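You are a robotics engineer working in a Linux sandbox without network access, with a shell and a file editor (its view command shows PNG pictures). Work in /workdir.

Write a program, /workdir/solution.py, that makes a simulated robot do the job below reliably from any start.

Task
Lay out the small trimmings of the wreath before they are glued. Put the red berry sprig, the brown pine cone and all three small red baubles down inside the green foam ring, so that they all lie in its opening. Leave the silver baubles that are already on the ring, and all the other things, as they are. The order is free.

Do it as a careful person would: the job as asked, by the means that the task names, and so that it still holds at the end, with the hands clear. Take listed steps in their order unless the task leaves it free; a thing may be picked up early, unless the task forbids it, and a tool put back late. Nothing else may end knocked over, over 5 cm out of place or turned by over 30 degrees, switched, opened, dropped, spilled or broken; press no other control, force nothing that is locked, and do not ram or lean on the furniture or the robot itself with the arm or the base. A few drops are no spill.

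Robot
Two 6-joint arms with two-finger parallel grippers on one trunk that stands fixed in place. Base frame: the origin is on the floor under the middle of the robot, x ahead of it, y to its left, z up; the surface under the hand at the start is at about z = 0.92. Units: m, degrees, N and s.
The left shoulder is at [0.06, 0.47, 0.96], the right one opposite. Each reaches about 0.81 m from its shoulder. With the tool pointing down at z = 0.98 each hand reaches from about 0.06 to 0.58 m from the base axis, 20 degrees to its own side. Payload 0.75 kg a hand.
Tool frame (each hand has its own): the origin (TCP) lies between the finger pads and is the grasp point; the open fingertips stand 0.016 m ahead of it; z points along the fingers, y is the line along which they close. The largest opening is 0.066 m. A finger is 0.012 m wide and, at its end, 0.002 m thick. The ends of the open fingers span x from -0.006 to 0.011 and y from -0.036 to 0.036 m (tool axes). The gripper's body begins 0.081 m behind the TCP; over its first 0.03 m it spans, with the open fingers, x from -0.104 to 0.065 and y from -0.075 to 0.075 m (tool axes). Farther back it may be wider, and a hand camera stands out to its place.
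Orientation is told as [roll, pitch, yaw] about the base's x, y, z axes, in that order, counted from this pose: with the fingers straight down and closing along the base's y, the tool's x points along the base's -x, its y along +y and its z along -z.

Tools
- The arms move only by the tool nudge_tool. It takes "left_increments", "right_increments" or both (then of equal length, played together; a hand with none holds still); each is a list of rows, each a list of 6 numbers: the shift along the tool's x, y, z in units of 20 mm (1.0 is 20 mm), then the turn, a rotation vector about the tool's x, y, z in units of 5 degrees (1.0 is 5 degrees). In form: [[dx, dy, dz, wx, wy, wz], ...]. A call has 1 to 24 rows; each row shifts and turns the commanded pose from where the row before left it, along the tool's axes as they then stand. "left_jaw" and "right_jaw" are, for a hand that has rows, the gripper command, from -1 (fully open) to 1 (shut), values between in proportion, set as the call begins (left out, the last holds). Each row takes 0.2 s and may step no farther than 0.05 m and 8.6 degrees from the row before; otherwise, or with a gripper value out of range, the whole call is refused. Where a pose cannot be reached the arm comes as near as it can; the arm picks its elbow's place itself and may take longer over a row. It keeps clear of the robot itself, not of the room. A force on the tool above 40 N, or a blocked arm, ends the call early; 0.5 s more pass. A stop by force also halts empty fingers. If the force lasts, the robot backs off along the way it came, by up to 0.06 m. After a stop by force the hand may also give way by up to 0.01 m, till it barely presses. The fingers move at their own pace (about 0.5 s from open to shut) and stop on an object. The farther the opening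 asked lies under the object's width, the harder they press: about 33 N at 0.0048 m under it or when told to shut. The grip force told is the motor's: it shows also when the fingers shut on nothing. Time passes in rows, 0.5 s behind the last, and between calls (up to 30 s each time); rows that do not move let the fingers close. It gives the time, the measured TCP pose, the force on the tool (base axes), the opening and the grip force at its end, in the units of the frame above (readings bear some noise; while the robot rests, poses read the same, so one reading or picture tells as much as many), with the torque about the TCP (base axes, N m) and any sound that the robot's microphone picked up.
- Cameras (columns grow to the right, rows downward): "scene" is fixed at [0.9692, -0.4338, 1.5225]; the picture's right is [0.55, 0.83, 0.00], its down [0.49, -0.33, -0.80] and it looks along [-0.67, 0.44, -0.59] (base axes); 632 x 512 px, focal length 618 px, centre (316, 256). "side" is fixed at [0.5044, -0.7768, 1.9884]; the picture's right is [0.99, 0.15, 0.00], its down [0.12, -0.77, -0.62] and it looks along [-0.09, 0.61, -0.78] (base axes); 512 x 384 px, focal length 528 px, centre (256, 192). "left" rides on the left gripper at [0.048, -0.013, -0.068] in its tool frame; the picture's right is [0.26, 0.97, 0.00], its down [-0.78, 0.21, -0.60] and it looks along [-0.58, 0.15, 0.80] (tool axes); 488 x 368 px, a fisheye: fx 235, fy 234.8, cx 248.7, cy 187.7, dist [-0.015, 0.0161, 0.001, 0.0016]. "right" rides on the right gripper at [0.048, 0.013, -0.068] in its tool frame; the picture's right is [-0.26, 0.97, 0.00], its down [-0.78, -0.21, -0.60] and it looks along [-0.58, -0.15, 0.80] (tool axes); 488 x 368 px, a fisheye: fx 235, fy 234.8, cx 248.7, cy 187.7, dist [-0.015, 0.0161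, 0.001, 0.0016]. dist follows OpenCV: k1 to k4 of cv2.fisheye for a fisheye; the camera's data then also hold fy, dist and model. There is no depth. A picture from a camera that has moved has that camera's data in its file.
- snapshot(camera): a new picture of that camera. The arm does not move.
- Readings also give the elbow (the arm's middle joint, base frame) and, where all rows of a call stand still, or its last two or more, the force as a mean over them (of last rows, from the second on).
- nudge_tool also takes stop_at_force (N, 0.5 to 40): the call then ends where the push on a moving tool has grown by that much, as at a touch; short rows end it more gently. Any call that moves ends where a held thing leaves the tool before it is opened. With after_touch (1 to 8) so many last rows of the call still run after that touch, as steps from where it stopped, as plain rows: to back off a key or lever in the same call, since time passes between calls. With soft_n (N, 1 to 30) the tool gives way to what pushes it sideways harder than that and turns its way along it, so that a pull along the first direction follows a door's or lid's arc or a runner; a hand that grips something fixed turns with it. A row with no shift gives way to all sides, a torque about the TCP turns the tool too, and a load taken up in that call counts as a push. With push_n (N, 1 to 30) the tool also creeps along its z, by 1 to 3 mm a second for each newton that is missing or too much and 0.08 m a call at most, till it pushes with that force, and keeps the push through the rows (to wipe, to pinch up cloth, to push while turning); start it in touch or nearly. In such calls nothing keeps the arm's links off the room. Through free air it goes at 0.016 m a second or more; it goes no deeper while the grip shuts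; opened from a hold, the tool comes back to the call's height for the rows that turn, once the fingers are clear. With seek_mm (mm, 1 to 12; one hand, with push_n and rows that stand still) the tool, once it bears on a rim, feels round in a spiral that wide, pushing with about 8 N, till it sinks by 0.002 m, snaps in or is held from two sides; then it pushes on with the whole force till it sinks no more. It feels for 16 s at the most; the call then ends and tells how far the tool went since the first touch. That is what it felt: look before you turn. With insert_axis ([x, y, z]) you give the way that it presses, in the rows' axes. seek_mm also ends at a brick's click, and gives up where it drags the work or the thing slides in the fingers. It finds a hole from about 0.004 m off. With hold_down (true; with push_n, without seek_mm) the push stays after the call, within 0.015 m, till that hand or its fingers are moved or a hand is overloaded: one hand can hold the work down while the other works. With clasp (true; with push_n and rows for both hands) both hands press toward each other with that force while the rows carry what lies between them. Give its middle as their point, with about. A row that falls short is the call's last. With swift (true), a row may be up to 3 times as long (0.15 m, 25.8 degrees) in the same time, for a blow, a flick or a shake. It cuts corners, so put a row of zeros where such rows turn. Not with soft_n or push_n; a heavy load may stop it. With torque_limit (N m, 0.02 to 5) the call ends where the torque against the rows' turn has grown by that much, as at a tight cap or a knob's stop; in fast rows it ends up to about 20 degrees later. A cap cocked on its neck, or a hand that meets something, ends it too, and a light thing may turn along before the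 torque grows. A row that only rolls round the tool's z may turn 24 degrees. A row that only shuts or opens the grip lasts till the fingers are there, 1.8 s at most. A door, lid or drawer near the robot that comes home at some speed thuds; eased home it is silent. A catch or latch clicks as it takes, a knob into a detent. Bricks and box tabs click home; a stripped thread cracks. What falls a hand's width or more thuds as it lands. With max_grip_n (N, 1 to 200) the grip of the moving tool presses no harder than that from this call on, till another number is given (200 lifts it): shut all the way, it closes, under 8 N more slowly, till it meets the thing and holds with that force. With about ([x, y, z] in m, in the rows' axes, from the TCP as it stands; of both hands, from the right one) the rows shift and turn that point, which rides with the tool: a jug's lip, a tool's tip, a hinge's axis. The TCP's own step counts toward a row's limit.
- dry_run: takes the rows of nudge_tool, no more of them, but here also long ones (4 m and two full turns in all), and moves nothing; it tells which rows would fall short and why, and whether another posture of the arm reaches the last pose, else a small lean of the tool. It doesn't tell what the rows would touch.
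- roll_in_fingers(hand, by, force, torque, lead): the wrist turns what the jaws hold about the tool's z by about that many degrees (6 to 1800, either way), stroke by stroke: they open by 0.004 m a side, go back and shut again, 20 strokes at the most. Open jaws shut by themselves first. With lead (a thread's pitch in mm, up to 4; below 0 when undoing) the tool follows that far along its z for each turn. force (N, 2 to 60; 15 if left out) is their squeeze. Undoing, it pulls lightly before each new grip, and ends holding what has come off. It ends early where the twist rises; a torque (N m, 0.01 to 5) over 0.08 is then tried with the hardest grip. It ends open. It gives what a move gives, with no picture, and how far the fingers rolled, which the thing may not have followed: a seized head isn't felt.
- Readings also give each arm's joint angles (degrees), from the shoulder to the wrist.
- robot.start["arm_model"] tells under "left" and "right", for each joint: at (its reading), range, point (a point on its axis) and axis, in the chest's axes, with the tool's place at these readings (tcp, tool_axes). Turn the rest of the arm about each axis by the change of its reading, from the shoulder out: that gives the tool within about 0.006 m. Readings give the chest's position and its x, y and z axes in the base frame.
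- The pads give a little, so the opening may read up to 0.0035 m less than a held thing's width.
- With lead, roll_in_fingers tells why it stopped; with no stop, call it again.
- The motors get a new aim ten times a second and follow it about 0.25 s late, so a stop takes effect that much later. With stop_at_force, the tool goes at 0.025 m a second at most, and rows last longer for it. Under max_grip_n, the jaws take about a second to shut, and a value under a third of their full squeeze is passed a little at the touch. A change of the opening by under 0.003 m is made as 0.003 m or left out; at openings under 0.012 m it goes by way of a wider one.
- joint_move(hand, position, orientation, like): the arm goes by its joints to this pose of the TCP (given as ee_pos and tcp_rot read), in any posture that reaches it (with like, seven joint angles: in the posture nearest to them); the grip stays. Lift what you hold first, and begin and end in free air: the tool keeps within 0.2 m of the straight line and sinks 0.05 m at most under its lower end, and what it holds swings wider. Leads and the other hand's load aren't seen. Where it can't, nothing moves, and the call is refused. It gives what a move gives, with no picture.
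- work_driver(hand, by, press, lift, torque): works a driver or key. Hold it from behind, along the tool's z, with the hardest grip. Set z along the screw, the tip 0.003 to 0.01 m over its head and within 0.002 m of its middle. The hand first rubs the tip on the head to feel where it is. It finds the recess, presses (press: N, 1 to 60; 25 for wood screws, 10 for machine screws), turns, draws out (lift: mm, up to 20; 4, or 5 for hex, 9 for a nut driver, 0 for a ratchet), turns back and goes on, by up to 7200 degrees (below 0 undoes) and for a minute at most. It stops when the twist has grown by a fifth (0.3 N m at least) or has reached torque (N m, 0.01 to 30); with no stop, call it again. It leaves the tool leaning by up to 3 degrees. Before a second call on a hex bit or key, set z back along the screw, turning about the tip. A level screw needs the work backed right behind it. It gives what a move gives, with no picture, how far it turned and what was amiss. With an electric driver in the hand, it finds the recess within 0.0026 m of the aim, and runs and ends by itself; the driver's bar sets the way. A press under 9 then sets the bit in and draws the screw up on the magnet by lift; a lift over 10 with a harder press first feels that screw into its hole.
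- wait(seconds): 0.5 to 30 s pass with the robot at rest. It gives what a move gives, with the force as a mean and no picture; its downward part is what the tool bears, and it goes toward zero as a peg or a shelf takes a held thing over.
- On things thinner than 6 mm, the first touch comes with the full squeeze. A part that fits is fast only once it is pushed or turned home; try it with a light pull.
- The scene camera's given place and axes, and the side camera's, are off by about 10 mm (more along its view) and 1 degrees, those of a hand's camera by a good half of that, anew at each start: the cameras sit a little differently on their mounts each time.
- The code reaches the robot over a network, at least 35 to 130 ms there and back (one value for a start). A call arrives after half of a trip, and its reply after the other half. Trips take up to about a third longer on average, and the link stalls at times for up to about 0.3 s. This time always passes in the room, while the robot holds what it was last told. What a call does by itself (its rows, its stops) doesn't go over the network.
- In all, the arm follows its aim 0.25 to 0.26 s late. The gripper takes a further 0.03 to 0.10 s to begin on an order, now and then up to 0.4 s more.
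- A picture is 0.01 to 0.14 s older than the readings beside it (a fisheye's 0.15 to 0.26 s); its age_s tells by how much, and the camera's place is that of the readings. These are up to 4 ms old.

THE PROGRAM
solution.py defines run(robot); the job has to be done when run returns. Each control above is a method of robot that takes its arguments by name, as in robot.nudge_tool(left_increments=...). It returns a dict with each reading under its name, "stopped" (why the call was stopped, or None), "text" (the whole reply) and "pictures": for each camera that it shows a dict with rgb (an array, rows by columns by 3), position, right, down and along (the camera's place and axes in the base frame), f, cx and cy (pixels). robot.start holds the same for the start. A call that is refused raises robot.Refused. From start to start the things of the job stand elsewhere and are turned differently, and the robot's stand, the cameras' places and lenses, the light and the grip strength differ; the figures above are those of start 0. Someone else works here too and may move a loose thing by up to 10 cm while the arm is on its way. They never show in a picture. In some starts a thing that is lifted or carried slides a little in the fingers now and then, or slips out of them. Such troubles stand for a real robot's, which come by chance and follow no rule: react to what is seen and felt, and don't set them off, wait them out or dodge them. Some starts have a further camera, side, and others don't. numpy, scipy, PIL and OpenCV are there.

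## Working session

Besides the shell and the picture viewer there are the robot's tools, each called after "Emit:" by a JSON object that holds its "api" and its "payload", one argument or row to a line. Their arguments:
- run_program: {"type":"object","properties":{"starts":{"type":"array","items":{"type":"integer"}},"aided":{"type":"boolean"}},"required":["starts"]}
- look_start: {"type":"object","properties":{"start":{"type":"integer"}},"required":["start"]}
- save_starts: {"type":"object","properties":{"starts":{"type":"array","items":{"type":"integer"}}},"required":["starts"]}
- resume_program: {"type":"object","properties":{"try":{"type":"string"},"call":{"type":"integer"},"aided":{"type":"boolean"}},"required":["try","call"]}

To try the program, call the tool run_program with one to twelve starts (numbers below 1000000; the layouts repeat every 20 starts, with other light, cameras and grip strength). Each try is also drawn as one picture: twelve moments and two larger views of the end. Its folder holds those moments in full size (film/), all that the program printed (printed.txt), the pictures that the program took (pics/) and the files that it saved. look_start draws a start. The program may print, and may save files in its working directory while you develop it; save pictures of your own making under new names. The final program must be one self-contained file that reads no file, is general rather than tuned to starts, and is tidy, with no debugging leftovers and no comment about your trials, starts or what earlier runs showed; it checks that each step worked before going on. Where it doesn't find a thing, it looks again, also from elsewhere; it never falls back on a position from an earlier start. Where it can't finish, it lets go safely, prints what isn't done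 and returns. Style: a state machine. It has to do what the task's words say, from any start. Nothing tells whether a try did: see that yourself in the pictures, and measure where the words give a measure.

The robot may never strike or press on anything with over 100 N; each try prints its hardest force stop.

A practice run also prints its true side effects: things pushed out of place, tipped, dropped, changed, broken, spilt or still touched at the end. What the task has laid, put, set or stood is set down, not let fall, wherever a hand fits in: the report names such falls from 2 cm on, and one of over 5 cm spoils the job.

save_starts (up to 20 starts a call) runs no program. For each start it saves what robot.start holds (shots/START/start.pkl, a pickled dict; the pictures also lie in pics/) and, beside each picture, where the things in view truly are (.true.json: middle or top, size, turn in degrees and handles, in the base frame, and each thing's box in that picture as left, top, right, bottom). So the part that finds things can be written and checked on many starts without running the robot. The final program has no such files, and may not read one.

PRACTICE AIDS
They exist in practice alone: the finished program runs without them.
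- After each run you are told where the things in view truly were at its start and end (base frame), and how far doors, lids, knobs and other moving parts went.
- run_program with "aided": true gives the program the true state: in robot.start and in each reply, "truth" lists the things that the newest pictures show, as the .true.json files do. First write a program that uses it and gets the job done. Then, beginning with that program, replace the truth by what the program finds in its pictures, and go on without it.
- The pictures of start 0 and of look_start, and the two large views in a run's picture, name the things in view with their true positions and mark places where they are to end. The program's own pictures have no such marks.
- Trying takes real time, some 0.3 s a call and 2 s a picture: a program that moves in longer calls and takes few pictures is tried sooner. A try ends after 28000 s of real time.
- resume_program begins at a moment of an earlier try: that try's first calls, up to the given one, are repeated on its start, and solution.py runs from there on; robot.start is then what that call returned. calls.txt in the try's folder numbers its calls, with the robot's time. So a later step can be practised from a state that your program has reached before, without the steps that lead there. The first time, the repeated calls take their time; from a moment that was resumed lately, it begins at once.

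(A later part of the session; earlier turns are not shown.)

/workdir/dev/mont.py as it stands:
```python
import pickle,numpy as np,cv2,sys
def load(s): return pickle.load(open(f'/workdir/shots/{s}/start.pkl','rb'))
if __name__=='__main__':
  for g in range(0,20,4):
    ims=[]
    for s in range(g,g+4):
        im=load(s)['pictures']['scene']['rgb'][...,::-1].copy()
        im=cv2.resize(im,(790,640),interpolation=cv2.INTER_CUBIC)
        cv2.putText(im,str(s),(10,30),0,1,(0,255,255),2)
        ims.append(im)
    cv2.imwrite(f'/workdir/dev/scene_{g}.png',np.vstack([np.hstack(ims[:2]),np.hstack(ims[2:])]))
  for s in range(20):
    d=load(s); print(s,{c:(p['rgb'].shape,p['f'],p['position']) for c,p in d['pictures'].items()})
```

View /workdir/dev/scene_0.png

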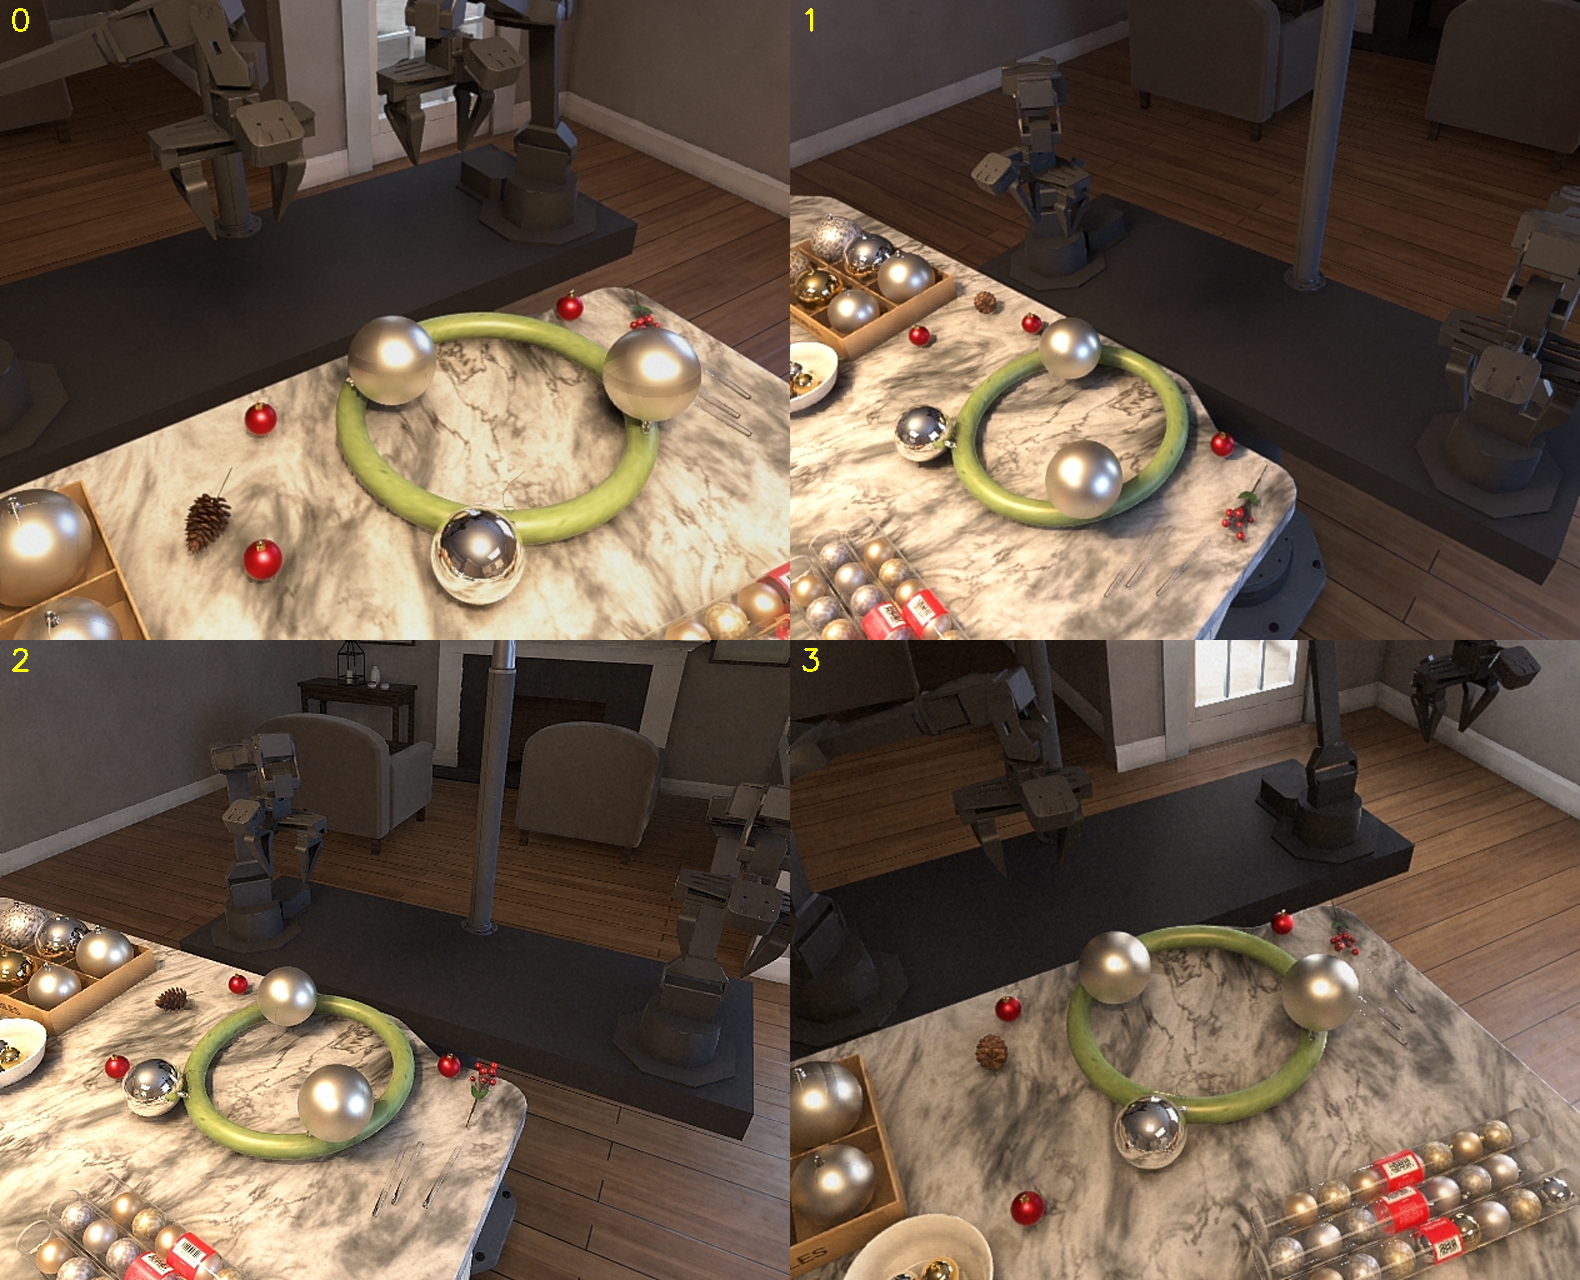

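View /workdir/dev/scene_4.png

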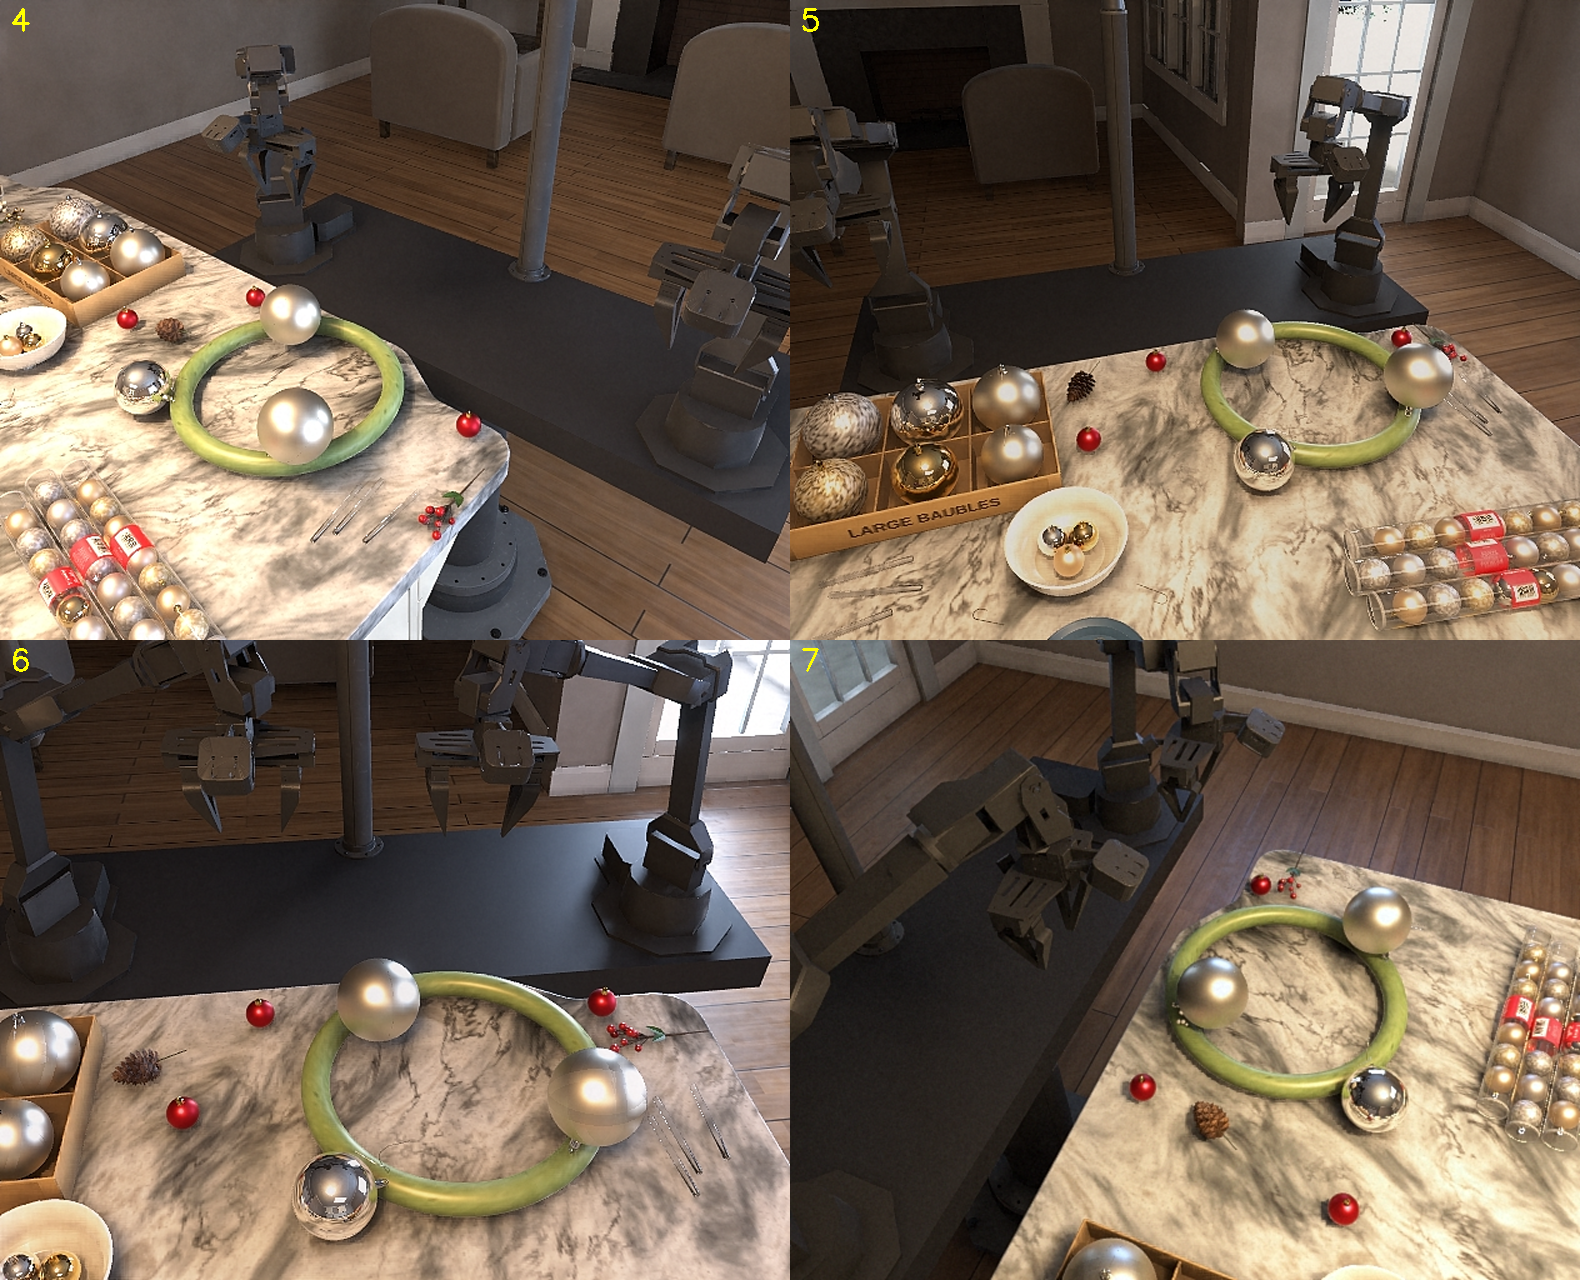

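View /workdir/dev/scene_8.png

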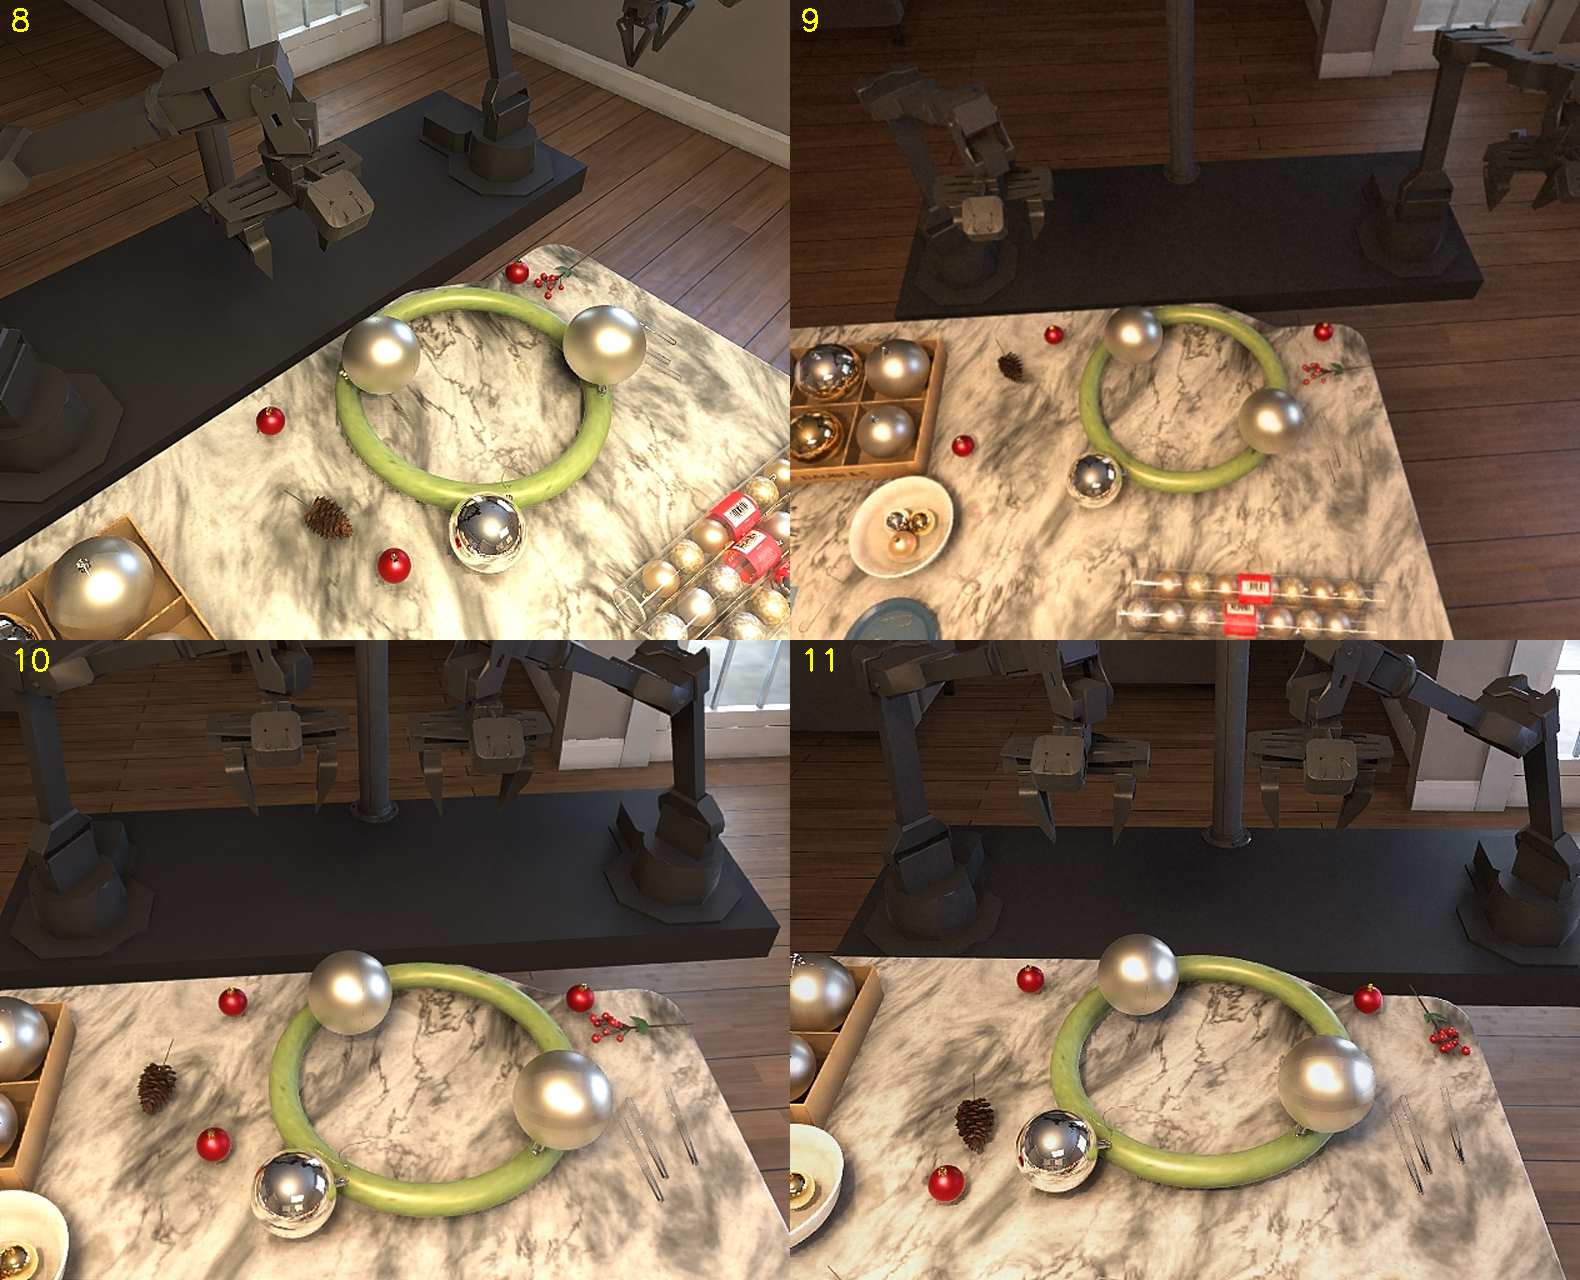

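View /workdir/dev/scene_12.png

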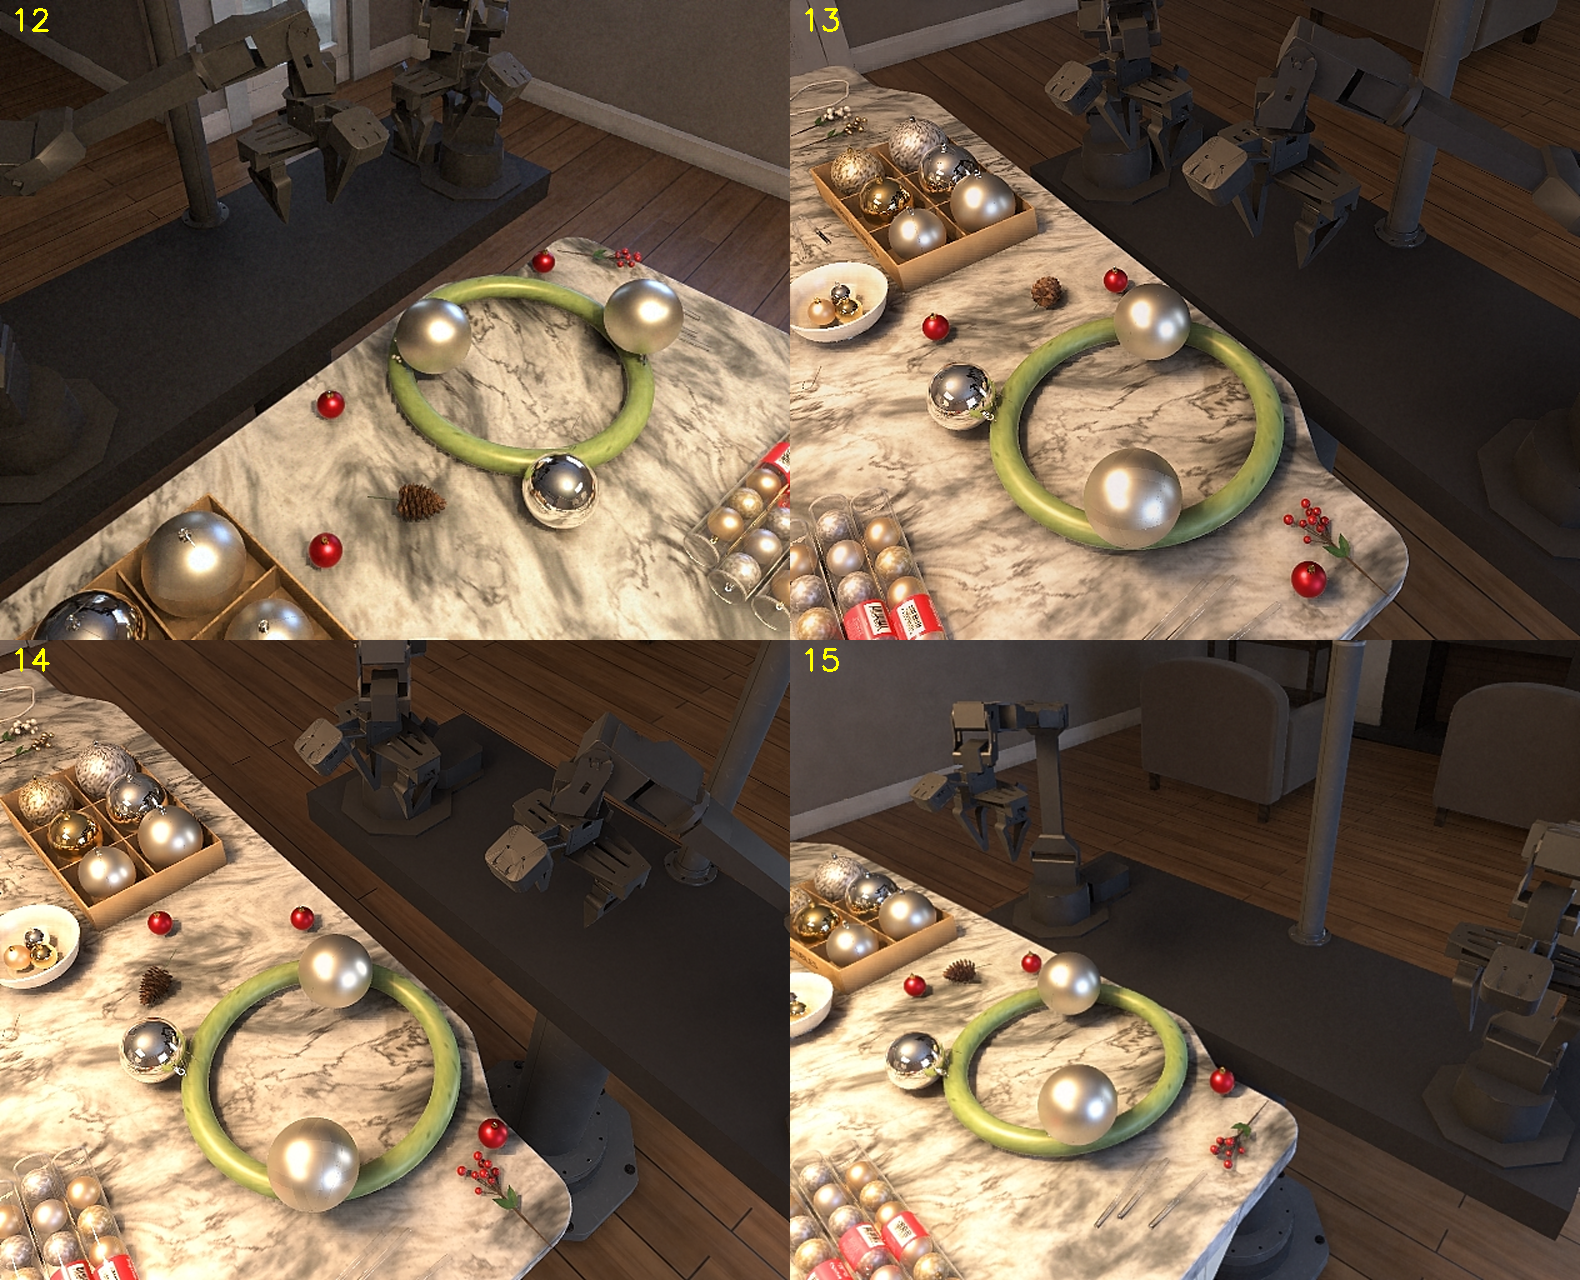

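View /workdir/dev/scene_16.png

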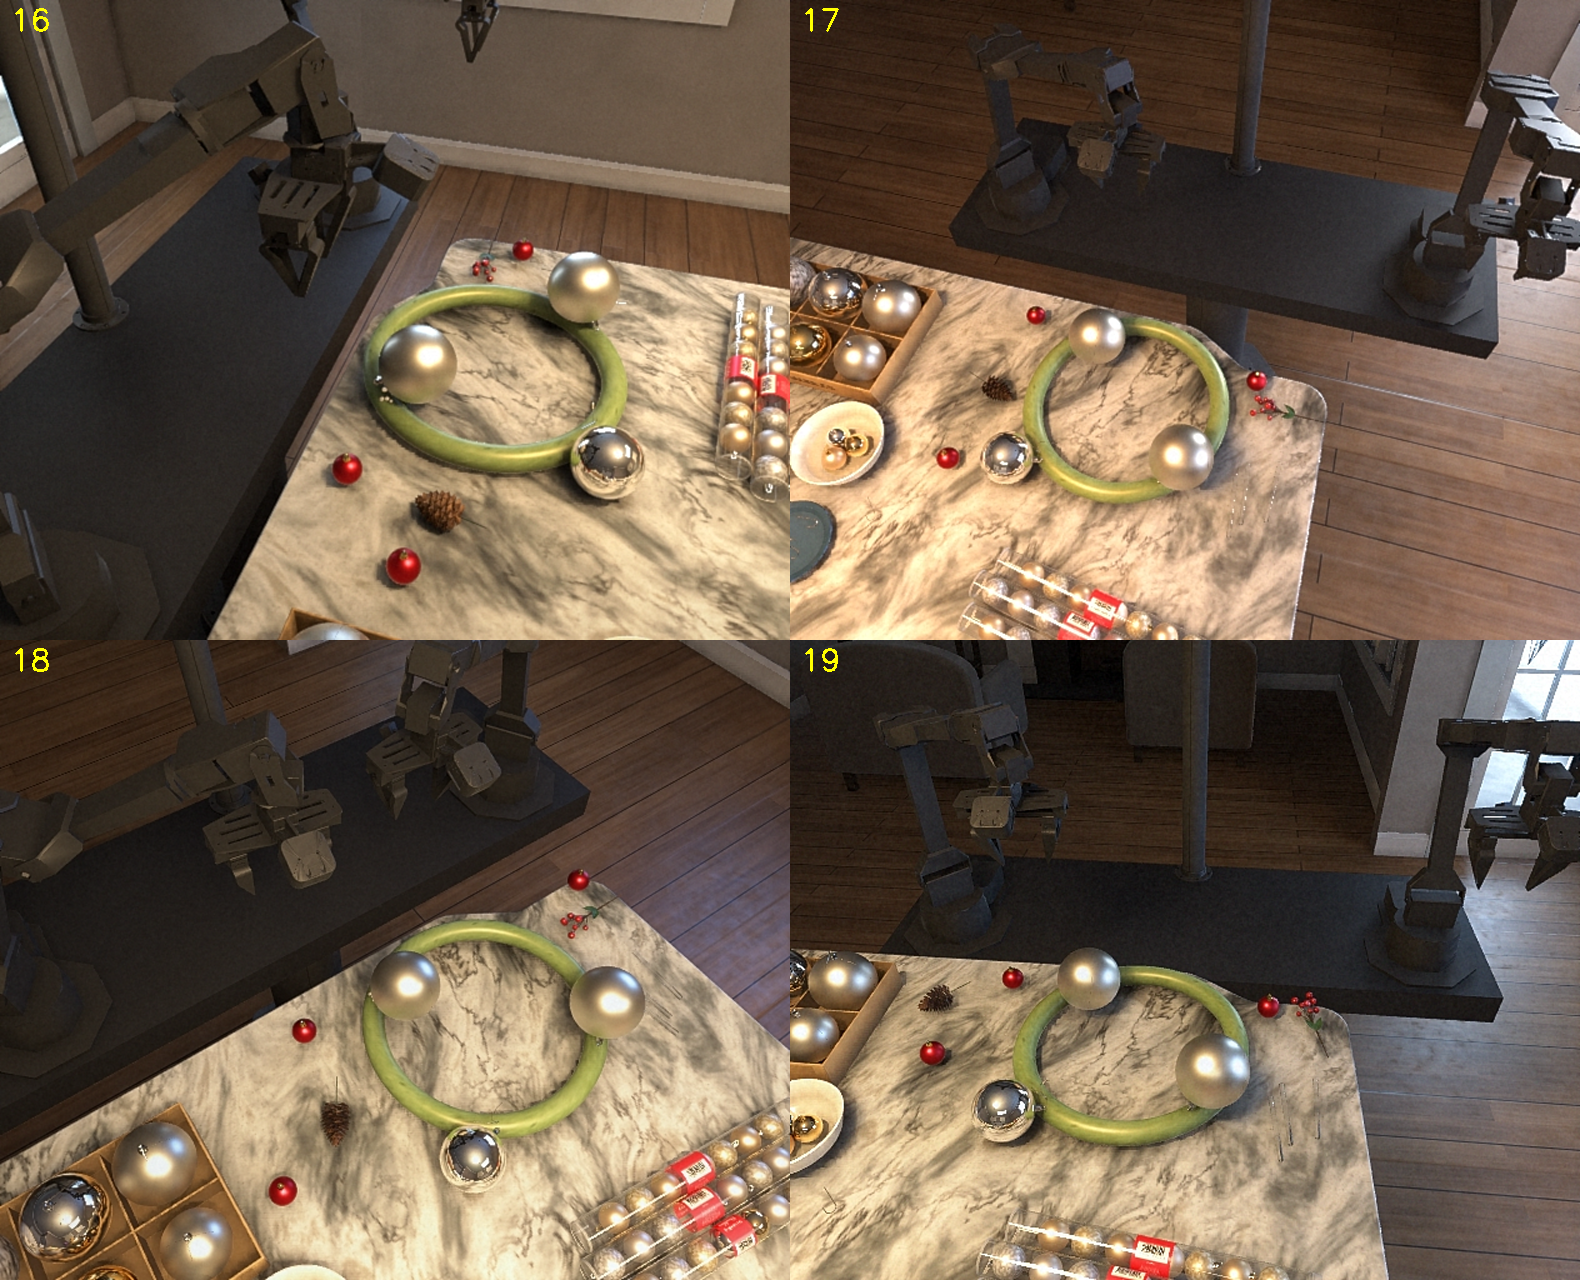

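```bash
cd /workdir; cat > dev/truth.py <<'E'
import json,glob,numpy as np
def truth(s):
    out=[]
    for f in sorted(glob.glob(f'/workdir/shots/{s}/pics/*.true.json')):
        for t in json.load(open(f))['things']:
            if not any(o['name']==t['name'] and o['centre']==t['centre'] for o in out): out.append(t)
    return out
if __name__=='__main__':
  for t in truth(5): print({k:v for k,v in t.items() if k!='box'})
  for s in range(20):
    T=truth(s)
    ring=[t for t in T if 'ring' in t['name']][0]
    print(s,'ring',ring['centre'],ring['yaw'],ring['foot_top_z'])
    for t in T:
        if t['name'] in('berry pick','wired pine cone') or (t['name']=='small matt bauble' and t['centre'][0]<0.75):
            print('    ',t['name'],t['centre'],t['size'],t['yaw'],t['tilt'],t['foot_top_z'])
E
python3 dev/truth.py
```

```text
{'name': 'berry pick', 'centre': [0.387, 0.441, 0.932], 'size': [0.13, 0.039, 0.024], 'yaw': -179.0, 'tilt': 0, 'foot_top_z': [0.92, 0.944]}
{'name': 'foam wreath ring', 'centre': [0.447, 0.158, 0.936], 'size': [0.354, 0.354, 0.045], 'yaw': 90.0, 'tilt': 0, 'foot_top_z': [0.913, 0.959]}
{'name': 'wired pine cone', 'centre': [0.342, -0.182, 0.942], 'size': [0.09, 0.041, 0.041], 'yaw': 134.0, 'tilt': 15, 'foot_top_z': [0.909, 0.975]}
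{'name': 'small matt bauble', 'centre': [0.32, -0.06, 0.941], 'size': [0.035, 0.035, 0.043], 'yaw': 90.0, 'tilt': 0, 'foot_top_z': [0.92, 0.963]}
{'name': 'small matt bauble', 'centre': [0.377, 0.376, 0.941], 'size': [0.035, 0.035, 0.043], 'yaw': -125.0, 'tilt': 0, 'foot_top_z': [0.92, 0.963]}
{'name': 'small matt bauble', 'centre': [0.471, -0.198, 0.941], 'size': [0.035, 0.035, 0.043], 'yaw': -171.0, 'tilt': 0, 'foot_top_z': [0.92, 0.963]}
{'name': 'large glitter bauble', 'centre': [0.391, -0.518, 0.978], 'size': [0.096, 0.096, 0.109], 'yaw': -41.0, 'tilt': 0, 'foot_top_z': [0.924, 1.033]}
{'name': 'large shiny bauble', 'centre': [0.391, -0.41, 0.978], 'size': [0.096, 0.096, 0.109], 'yaw': -155.0, 'tilt': 0, 'foot_top_z': [0.924, 1.033]}
{'name': 'large matt bauble', 'centre': [0.358, 0.079, 0.982], 'size': [0.096, 0.096, 0.109], 'yaw': -6.0, 'tilt': 119, 'foot_top_z': [0.905, 1.058]}
{'name': 'large matt bauble', 'centre': [0.391, -0.301, 0.978], 'size': [0.096, 0.096, 0.109], 'yaw': 90.0, 'tilt': 0, 'foot_top_z': [0.924, 1.033]}
{'name': 'divided bauble box', 'centre': [0.445, -0.41, 0.945], 'size': [0.33, 0.222, 0.05], 'yaw': 90.0, 'tilt': 0, 'foot_top_z': [0.92, 0.97]}
{'name': 'medium glitter bauble', 'centre': [0.5, -0.519, 0.97], 'size': [0.08, 0.08, 0.092], 'yaw': -57.0, 'tilt': 0, 'foot_top_z': [0.924, 1.016]}
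{'name': 'medium shiny gold bauble', 'centre': [0.5, -0.41, 0.97], 'size': [0.08, 0.08, 0.092], 'yaw': -172.0, 'tilt': 0, 'foot_top_z': [0.924, 1.016]}
{'name': 'large matt bauble', 'centre': [0.546, 0.277, 0.995], 'size': [0.096, 0.096, 0.109], 'yaw': 51.0, 'tilt': 138, 'foot_top_z': [0.92, 1.07]}
{'name': 'medium matt bauble', 'centre': [0.5, -0.302, 0.97], 'size': [0.08, 0.08, 0.092], 'yaw': 74.0, 'tilt': 0, 'foot_top_z': [0.924, 1.016]}
{'name': 'hot glue stick', 'centre': [0.598, -0.478, 0.923], 'size': [0.007, 0.007, 0.1], 'yaw': 4.0, 'tilt': 90, 'foot_top_z': [0.919, 0.928]}
0 ring [0.497, 0.008, 0.936] 90.0 [0.913, 0.959]
     berry pick [0.444, 0.296, 0.932] [0.13, 0.039, 0.024] 141.0 0 [0.92, 0.944]
     wired pine cone [0.46, -0.301, 0.942] [0.09, 0.041, 0.041] 130.0 15 [0.909, 0.975]
     small matt bauble [0.37, -0.21, 0.941] [0.035, 0.035, 0.043] 90.0 0 [0.92, 0.963]
     small matt bauble [0.4, 0.21, 0.941] [0.035, 0.035, 0.043] 90.0 0 [0.92, 0.963]
     small matt bauble [0.535, -0.285, 0.941] [0.035, 0.035, 0.043] 8.0 0 [0.92, 0.963]
1 ring [0.447, -0.042, 0.936] 90.0 [0.913, 0.959]
     berry pick [0.396, 0.236, 0.932] [0.13, 0.039, 0.024] -172.0 0 [0.92, 0.944]
     wired pine cone [0.333, -0.361, 0.942] [0.09, 0.041, 0.041] 62.0 15 [0.909, 0.975]
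     small matt bauble [0.32, -0.26, 0.941] [0.035, 0.035, 0.043] 90.0 0 [0.92, 0.963]
     small matt bauble [0.35, 0.16, 0.941] [0.035, 0.035, 0.043] 90.0 0 [0.92, 0.963]
     small matt bauble [0.456, -0.391, 0.941] [0.035, 0.035, 0.043] 70.0 0 [0.92, 0.963]
2 ring [0.497, -0.042, 0.936] 90.0 [0.913, 0.959]
     berry pick [0.426, 0.216, 0.932] [0.13, 0.039, 0.024] 5.0 0 [0.92, 0.944]
     wired pine cone [0.452, -0.321, 0.942] [0.09, 0.041, 0.041] 121.0 15 [0.909, 0.975]
     small matt bauble [0.37, -0.26, 0.941] [0.035, 0.035, 0.043] 90.0 0 [0.92, 0.963]
     small matt bauble [0.4, 0.16, 0.941] [0.035, 0.035, 0.043] 90.0 0 [0.92, 0.963]
     small matt bauble [0.625, -0.283, 0.941] [0.035, 0.035, 0.043] -156.0 0 [0.92, 0.963]
3 ring [0.447, -0.042, 0.936] 90.0 [0.913, 0.959]
     berry pick [0.385, 0.243, 0.932] [0.13, 0.039, 0.024] 152.0 0 [0.92, 0.944]
     wired pine cone [0.393, -0.304, 0.942] [0.09, 0.041, 0.041] -10.0 15 [0.909, 0.975]
     small matt bauble [0.32, -0.26, 0.941] [0.035, 0.035, 0.043] 90.0 0 [0.92, 0.963]
     small matt bauble [0.35, 0.16, 0.941] [0.035, 0.035, 0.043] 90.0 0 [0.92, 0.963]
     small matt bauble [0.606, -0.333, 0.941] [0.035, 0.035, 0.043] 118.0 0 [0.92, 0.963]
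4 ring [0.447, -0.042, 0.936] 90.0 [0.913, 0.959]
     berry pick [0.459, 0.271, 0.932] [0.13, 0.039, 0.024] 180.0 0 [0.92, 0.944]
     wired pine cone [0.473, -0.286, 0.942] [0.09, 0.041, 0.041] 97.0 15 [0.909, 0.975]
     small matt bauble [0.32, -0.26, 0.941] [0.035, 0.035, 0.043] 90.0 0 [0.92, 0.963]
     small matt bauble [0.352, 0.216, 0.941] [0.035, 0.035, 0.043] -135.0 0 [0.92, 0.963]
     small matt bauble [0.5, -0.382, 0.941] [0.035, 0.035, 0.043] 102.0 0 [0.92, 0.963]
5 ring [0.447, 0.158, 0.936] 90.0 [0.913, 0.959]
     berry pick [0.387, 0.441, 0.932] [0.13, 0.039, 0.024] -179.0 0 [0.92, 0.944]
     wired pine cone [0.342, -0.182, 0.942] [0.09, 0.041, 0.041] 134.0 15 [0.909, 0.975]
     small matt bauble [0.32, -0.06, 0.941] [0.035, 0.035, 0.043] 90.0 0 [0.92, 0.963]
     small matt bauble [0.377, 0.376, 0.941] [0.035, 0.035, 0.043] -125.0 0 [0.92, 0.963]
     small matt bauble [0.471, -0.198, 0.941] [0.035, 0.035, 0.043] -171.0 0 [0.92, 0.963]
6 ring [0.447, 0.058, 0.936] 90.0 [0.913, 0.959]
     berry pick [0.402, 0.315, 0.932] [0.13, 0.039, 0.024] 91.0 0 [0.92, 0.944]
     wired pine cone [0.392, -0.282, 0.942] [0.09, 0.041, 0.041] 98.0 15 [0.909, 0.975]
     small matt bauble [0.32, -0.16, 0.941] [0.035, 0.035, 0.043] 90.0 0 [0.92, 0.963]
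     small matt bauble [0.35, 0.26, 0.941] [0.035, 0.035, 0.043] 90.0 0 [0.92, 0.963]
     small matt bauble [0.464, -0.24, 0.941] [0.035, 0.035, 0.043] 142.0 0 [0.92, 0.963]
7 ring [0.497, 0.058, 0.936] 90.0 [0.913, 0.959]
     berry pick [0.441, 0.326, 0.932] [0.13, 0.039, 0.024] 90.0 0 [0.92, 0.944]
     wired pine cone [0.476, -0.18, 0.942] [0.09, 0.041, 0.041] -37.0 15 [0.909, 0.975]
     small matt bauble [0.37, -0.16, 0.941] [0.035, 0.035, 0.043] 90.0 0 [0.92, 0.963]
     small matt bauble [0.4, 0.26, 0.941] [0.035, 0.035, 0.043] 90.0 0 [0.92, 0.963]
     small matt bauble [0.643, -0.222, 0.941] [0.035, 0.035, 0.043] -40.0 0 [0.92, 0.963]
8 ring [0.447, -0.042, 0.936] 90.0 [0.913, 0.959]
     berry pick [0.391, 0.226, 0.932] [0.13, 0.039, 0.024] 90.0 0 [0.92, 0.944]
     wired pine cone [0.454, -0.294, 0.942] [0.09, 0.041, 0.041] -161.0 15 [0.909, 0.975]
     small matt bauble [0.32, -0.26, 0.941] [0.035, 0.035, 0.043] 90.0 0 [0.92, 0.963]
     small matt bauble [0.35, 0.16, 0.941] [0.035, 0.035, 0.043] 90.0 0 [0.92, 0.963]
     small matt bauble [0.552, -0.272, 0.941] [0.035, 0.035, 0.043] -88.0 0 [0.92, 0.963]
9 ring [0.447, -0.042, 0.936] 90.0 [0.913, 0.959]
     berry pick [0.421, 0.223, 0.932] [0.13, 0.039, 0.024] 95.0 0 [0.92, 0.944]
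     wired pine cone [0.37, -0.334, 0.942] [0.09, 0.041, 0.041] -152.0 15 [0.909, 0.975]
     small matt bauble [0.32, -0.26, 0.941] [0.035, 0.035, 0.043] 90.0 0 [0.92, 0.963]
     small matt bauble [0.349, 0.21, 0.941] [0.035, 0.035, 0.043] -105.0 0 [0.92, 0.963]
     small matt bauble [0.519, -0.39, 0.941] [0.035, 0.035, 0.043] 118.0 0 [0.92, 0.963]
10 ring [0.497, 0.008, 0.936] 90.0 [0.913, 0.959]
     berry pick [0.441, 0.276, 0.932] [0.13, 0.039, 0.024] 90.0 0 [0.92, 0.944]
     wired pine cone [0.479, -0.282, 0.942] [0.09, 0.041, 0.041] 164.0 15 [0.909, 0.975]
     small matt bauble [0.37, -0.21, 0.941] [0.035, 0.035, 0.043] 90.0 0 [0.92, 0.963]
     small matt bauble [0.4, 0.21, 0.941] [0.035, 0.035, 0.043] 90.0 0 [0.92, 0.963]
     small matt bauble [0.572, -0.217, 0.941] [0.035, 0.035, 0.043] -176.0 0 [0.92, 0.963]
11 ring [0.447, -0.042, 0.936] 90.0 [0.913, 0.959]
     berry pick [0.368, 0.238, 0.932] [0.13, 0.039, 0.024] -167.0 0 [0.92, 0.944]
     wired pine cone [0.536, -0.282, 0.942] [0.09, 0.041, 0.041] -169.0 15 [0.909, 0.975]
     small matt bauble [0.32, -0.26, 0.941] [0.035, 0.035, 0.043] 90.0 0 [0.92, 0.963]
     small matt bauble [0.35, 0.16, 0.941] [0.035, 0.035, 0.043] 90.0 0 [0.92, 0.963]
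     small matt bauble [0.623, -0.29, 0.941] [0.035, 0.035, 0.043] -109.0 0 [0.92, 0.963]
12 ring [0.497, 0.008, 0.936] 90.0 [0.913, 0.959]
     berry pick [0.447, 0.299, 0.932] [0.13, 0.039, 0.024] -150.0 0 [0.92, 0.944]
     wired pine cone [0.531, -0.248, 0.942] [0.09, 0.041, 0.041] -134.0 15 [0.909, 0.975]
     small matt bauble [0.37, -0.21, 0.941] [0.035, 0.035, 0.043] 90.0 0 [0.92, 0.963]
     small matt bauble [0.4, 0.21, 0.941] [0.035, 0.035, 0.043] 90.0 0 [0.92, 0.963]
     small matt bauble [0.507, -0.346, 0.941] [0.035, 0.035, 0.043] -153.0 0 [0.92, 0.963]
13 ring [0.447, 0.108, 0.936] 90.0 [0.913, 0.959]
     berry pick [0.391, 0.376, 0.932] [0.13, 0.039, 0.024] 90.0 0 [0.92, 0.944]
     wired pine cone [0.416, -0.144, 0.942] [0.09, 0.041, 0.041] 41.0 15 [0.909, 0.975]
     small matt bauble [0.32, -0.11, 0.941] [0.035, 0.035, 0.043] 90.0 0 [0.92, 0.963]
     small matt bauble [0.444, 0.381, 0.941] [0.035, 0.035, 0.043] 174.0 0 [0.92, 0.963]
     small matt bauble [0.56, -0.185, 0.941] [0.035, 0.035, 0.043] 3.0 0 [0.92, 0.963]
14 ring [0.547, -0.042, 0.936] 90.0 [0.913, 0.959]
     berry pick [0.491, 0.226, 0.932] [0.13, 0.039, 0.024] 90.0 0 [0.92, 0.944]
     wired pine cone [0.632, -0.296, 0.942] [0.09, 0.041, 0.041] -155.0 15 [0.909, 0.975]
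     small matt bauble [0.42, -0.26, 0.941] [0.035, 0.035, 0.043] 90.0 0 [0.92, 0.963]
     small matt bauble [0.45, 0.16, 0.941] [0.035, 0.035, 0.043] 90.0 0 [0.92, 0.963]
     small matt bauble [0.582, -0.387, 0.941] [0.035, 0.035, 0.043] -103.0 0 [0.92, 0.963]
15 ring [0.447, -0.042, 0.936] 90.0 [0.913, 0.959]
     berry pick [0.394, 0.227, 0.932] [0.13, 0.039, 0.024] -178.0 0 [0.92, 0.944]
     wired pine cone [0.403, -0.324, 0.942] [0.09, 0.041, 0.041] 131.0 15 [0.909, 0.975]
     small matt bauble [0.32, -0.26, 0.941] [0.035, 0.035, 0.043] 90.0 0 [0.92, 0.963]
     small matt bauble [0.35, 0.16, 0.941] [0.035, 0.035, 0.043] 90.0 0 [0.92, 0.963]
     small matt bauble [0.482, -0.36, 0.941] [0.035, 0.035, 0.043] 36.0 0 [0.92, 0.963]
16 ring [0.447, -0.042, 0.936] 90.0 [0.913, 0.959]
     berry pick [0.391, 0.226, 0.932] [0.13, 0.039, 0.024] 90.0 0 [0.92, 0.944]
     wired pine cone [0.445, -0.287, 0.942] [0.09, 0.041, 0.041] -20.0 15 [0.909, 0.975]
     small matt bauble [0.32, -0.26, 0.941] [0.035, 0.035, 0.043] 90.0 0 [0.92, 0.963]
     small matt bauble [0.444, 0.244, 0.941] [0.035, 0.035, 0.043] -175.0 0 [0.92, 0.963]
     small matt bauble [0.414, -0.358, 0.941] [0.035, 0.035, 0.043] -13.0 0 [0.92, 0.963]
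17 ring [0.547, -0.042, 0.936] 90.0 [0.913, 0.959]
     berry pick [0.491, 0.226, 0.932] [0.13, 0.039, 0.024] 90.0 0 [0.92, 0.944]
     wired pine cone [0.579, -0.274, 0.942] [0.09, 0.041, 0.041] -103.0 15 [0.909, 0.975]
     small matt bauble [0.42, -0.26, 0.941] [0.035, 0.035, 0.043] 90.0 0 [0.92, 0.963]
     small matt bauble [0.45, 0.16, 0.941] [0.035, 0.035, 0.043] 90.0 0 [0.92, 0.963]
     small matt bauble [0.716, -0.283, 0.941] [0.035, 0.035, 0.043] 14.0 0 [0.92, 0.963]
18 ring [0.497, 0.058, 0.936] 90.0 [0.913, 0.959]
     berry pick [0.441, 0.326, 0.932] [0.13, 0.039, 0.024] 90.0 0 [0.92, 0.944]
     wired pine cone [0.496, -0.186, 0.942] [0.09, 0.041, 0.041] 146.0 15 [0.909, 0.975]
     small matt bauble [0.37, -0.16, 0.941] [0.035, 0.035, 0.043] 90.0 0 [0.92, 0.963]
     small matt bauble [0.385, 0.343, 0.941] [0.035, 0.035, 0.043] 93.0 0 [0.92, 0.963]
     small matt bauble [0.544, -0.292, 0.941] [0.035, 0.035, 0.043] 69.0 0 [0.92, 0.963]
19 ring [0.447, -0.042, 0.936] 90.0 [0.913, 0.959]
     berry pick [0.374, 0.231, 0.932] [0.13, 0.039, 0.024] 14.0 0 [0.92, 0.944]
     wired pine cone [0.374, -0.354, 0.942] [0.09, 0.041, 0.041] 122.0 15 [0.909, 0.975]
     small matt bauble [0.32, -0.26, 0.941] [0.035, 0.035, 0.043] 90.0 0 [0.92, 0.963]
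     small matt bauble [0.35, 0.16, 0.941] [0.035, 0.035, 0.043] 90.0 0 [0.92, 0.963]
     small matt bauble [0.492, -0.327, 0.941] [0.035, 0.035, 0.043] 36.0 0 [0.92, 0.963]
```

```bash
cd /workdir; cat > dev/m2.py <<'E'
from mont import *
ims=[]
for s in [0,1,5,9,13,17]:
    d=load(s)['pictures']
    ims.append(np.hstack([d[c]['rgb'][...,::-1] for c in ('left','right')]))
cv2.imwrite('/workdir/dev/hands.png',np.hstack([np.vstack(ims[:3]),np.vstack(ims[3:])]))
E
cd dev; python3 m2.py
```

```text
(no output)
```

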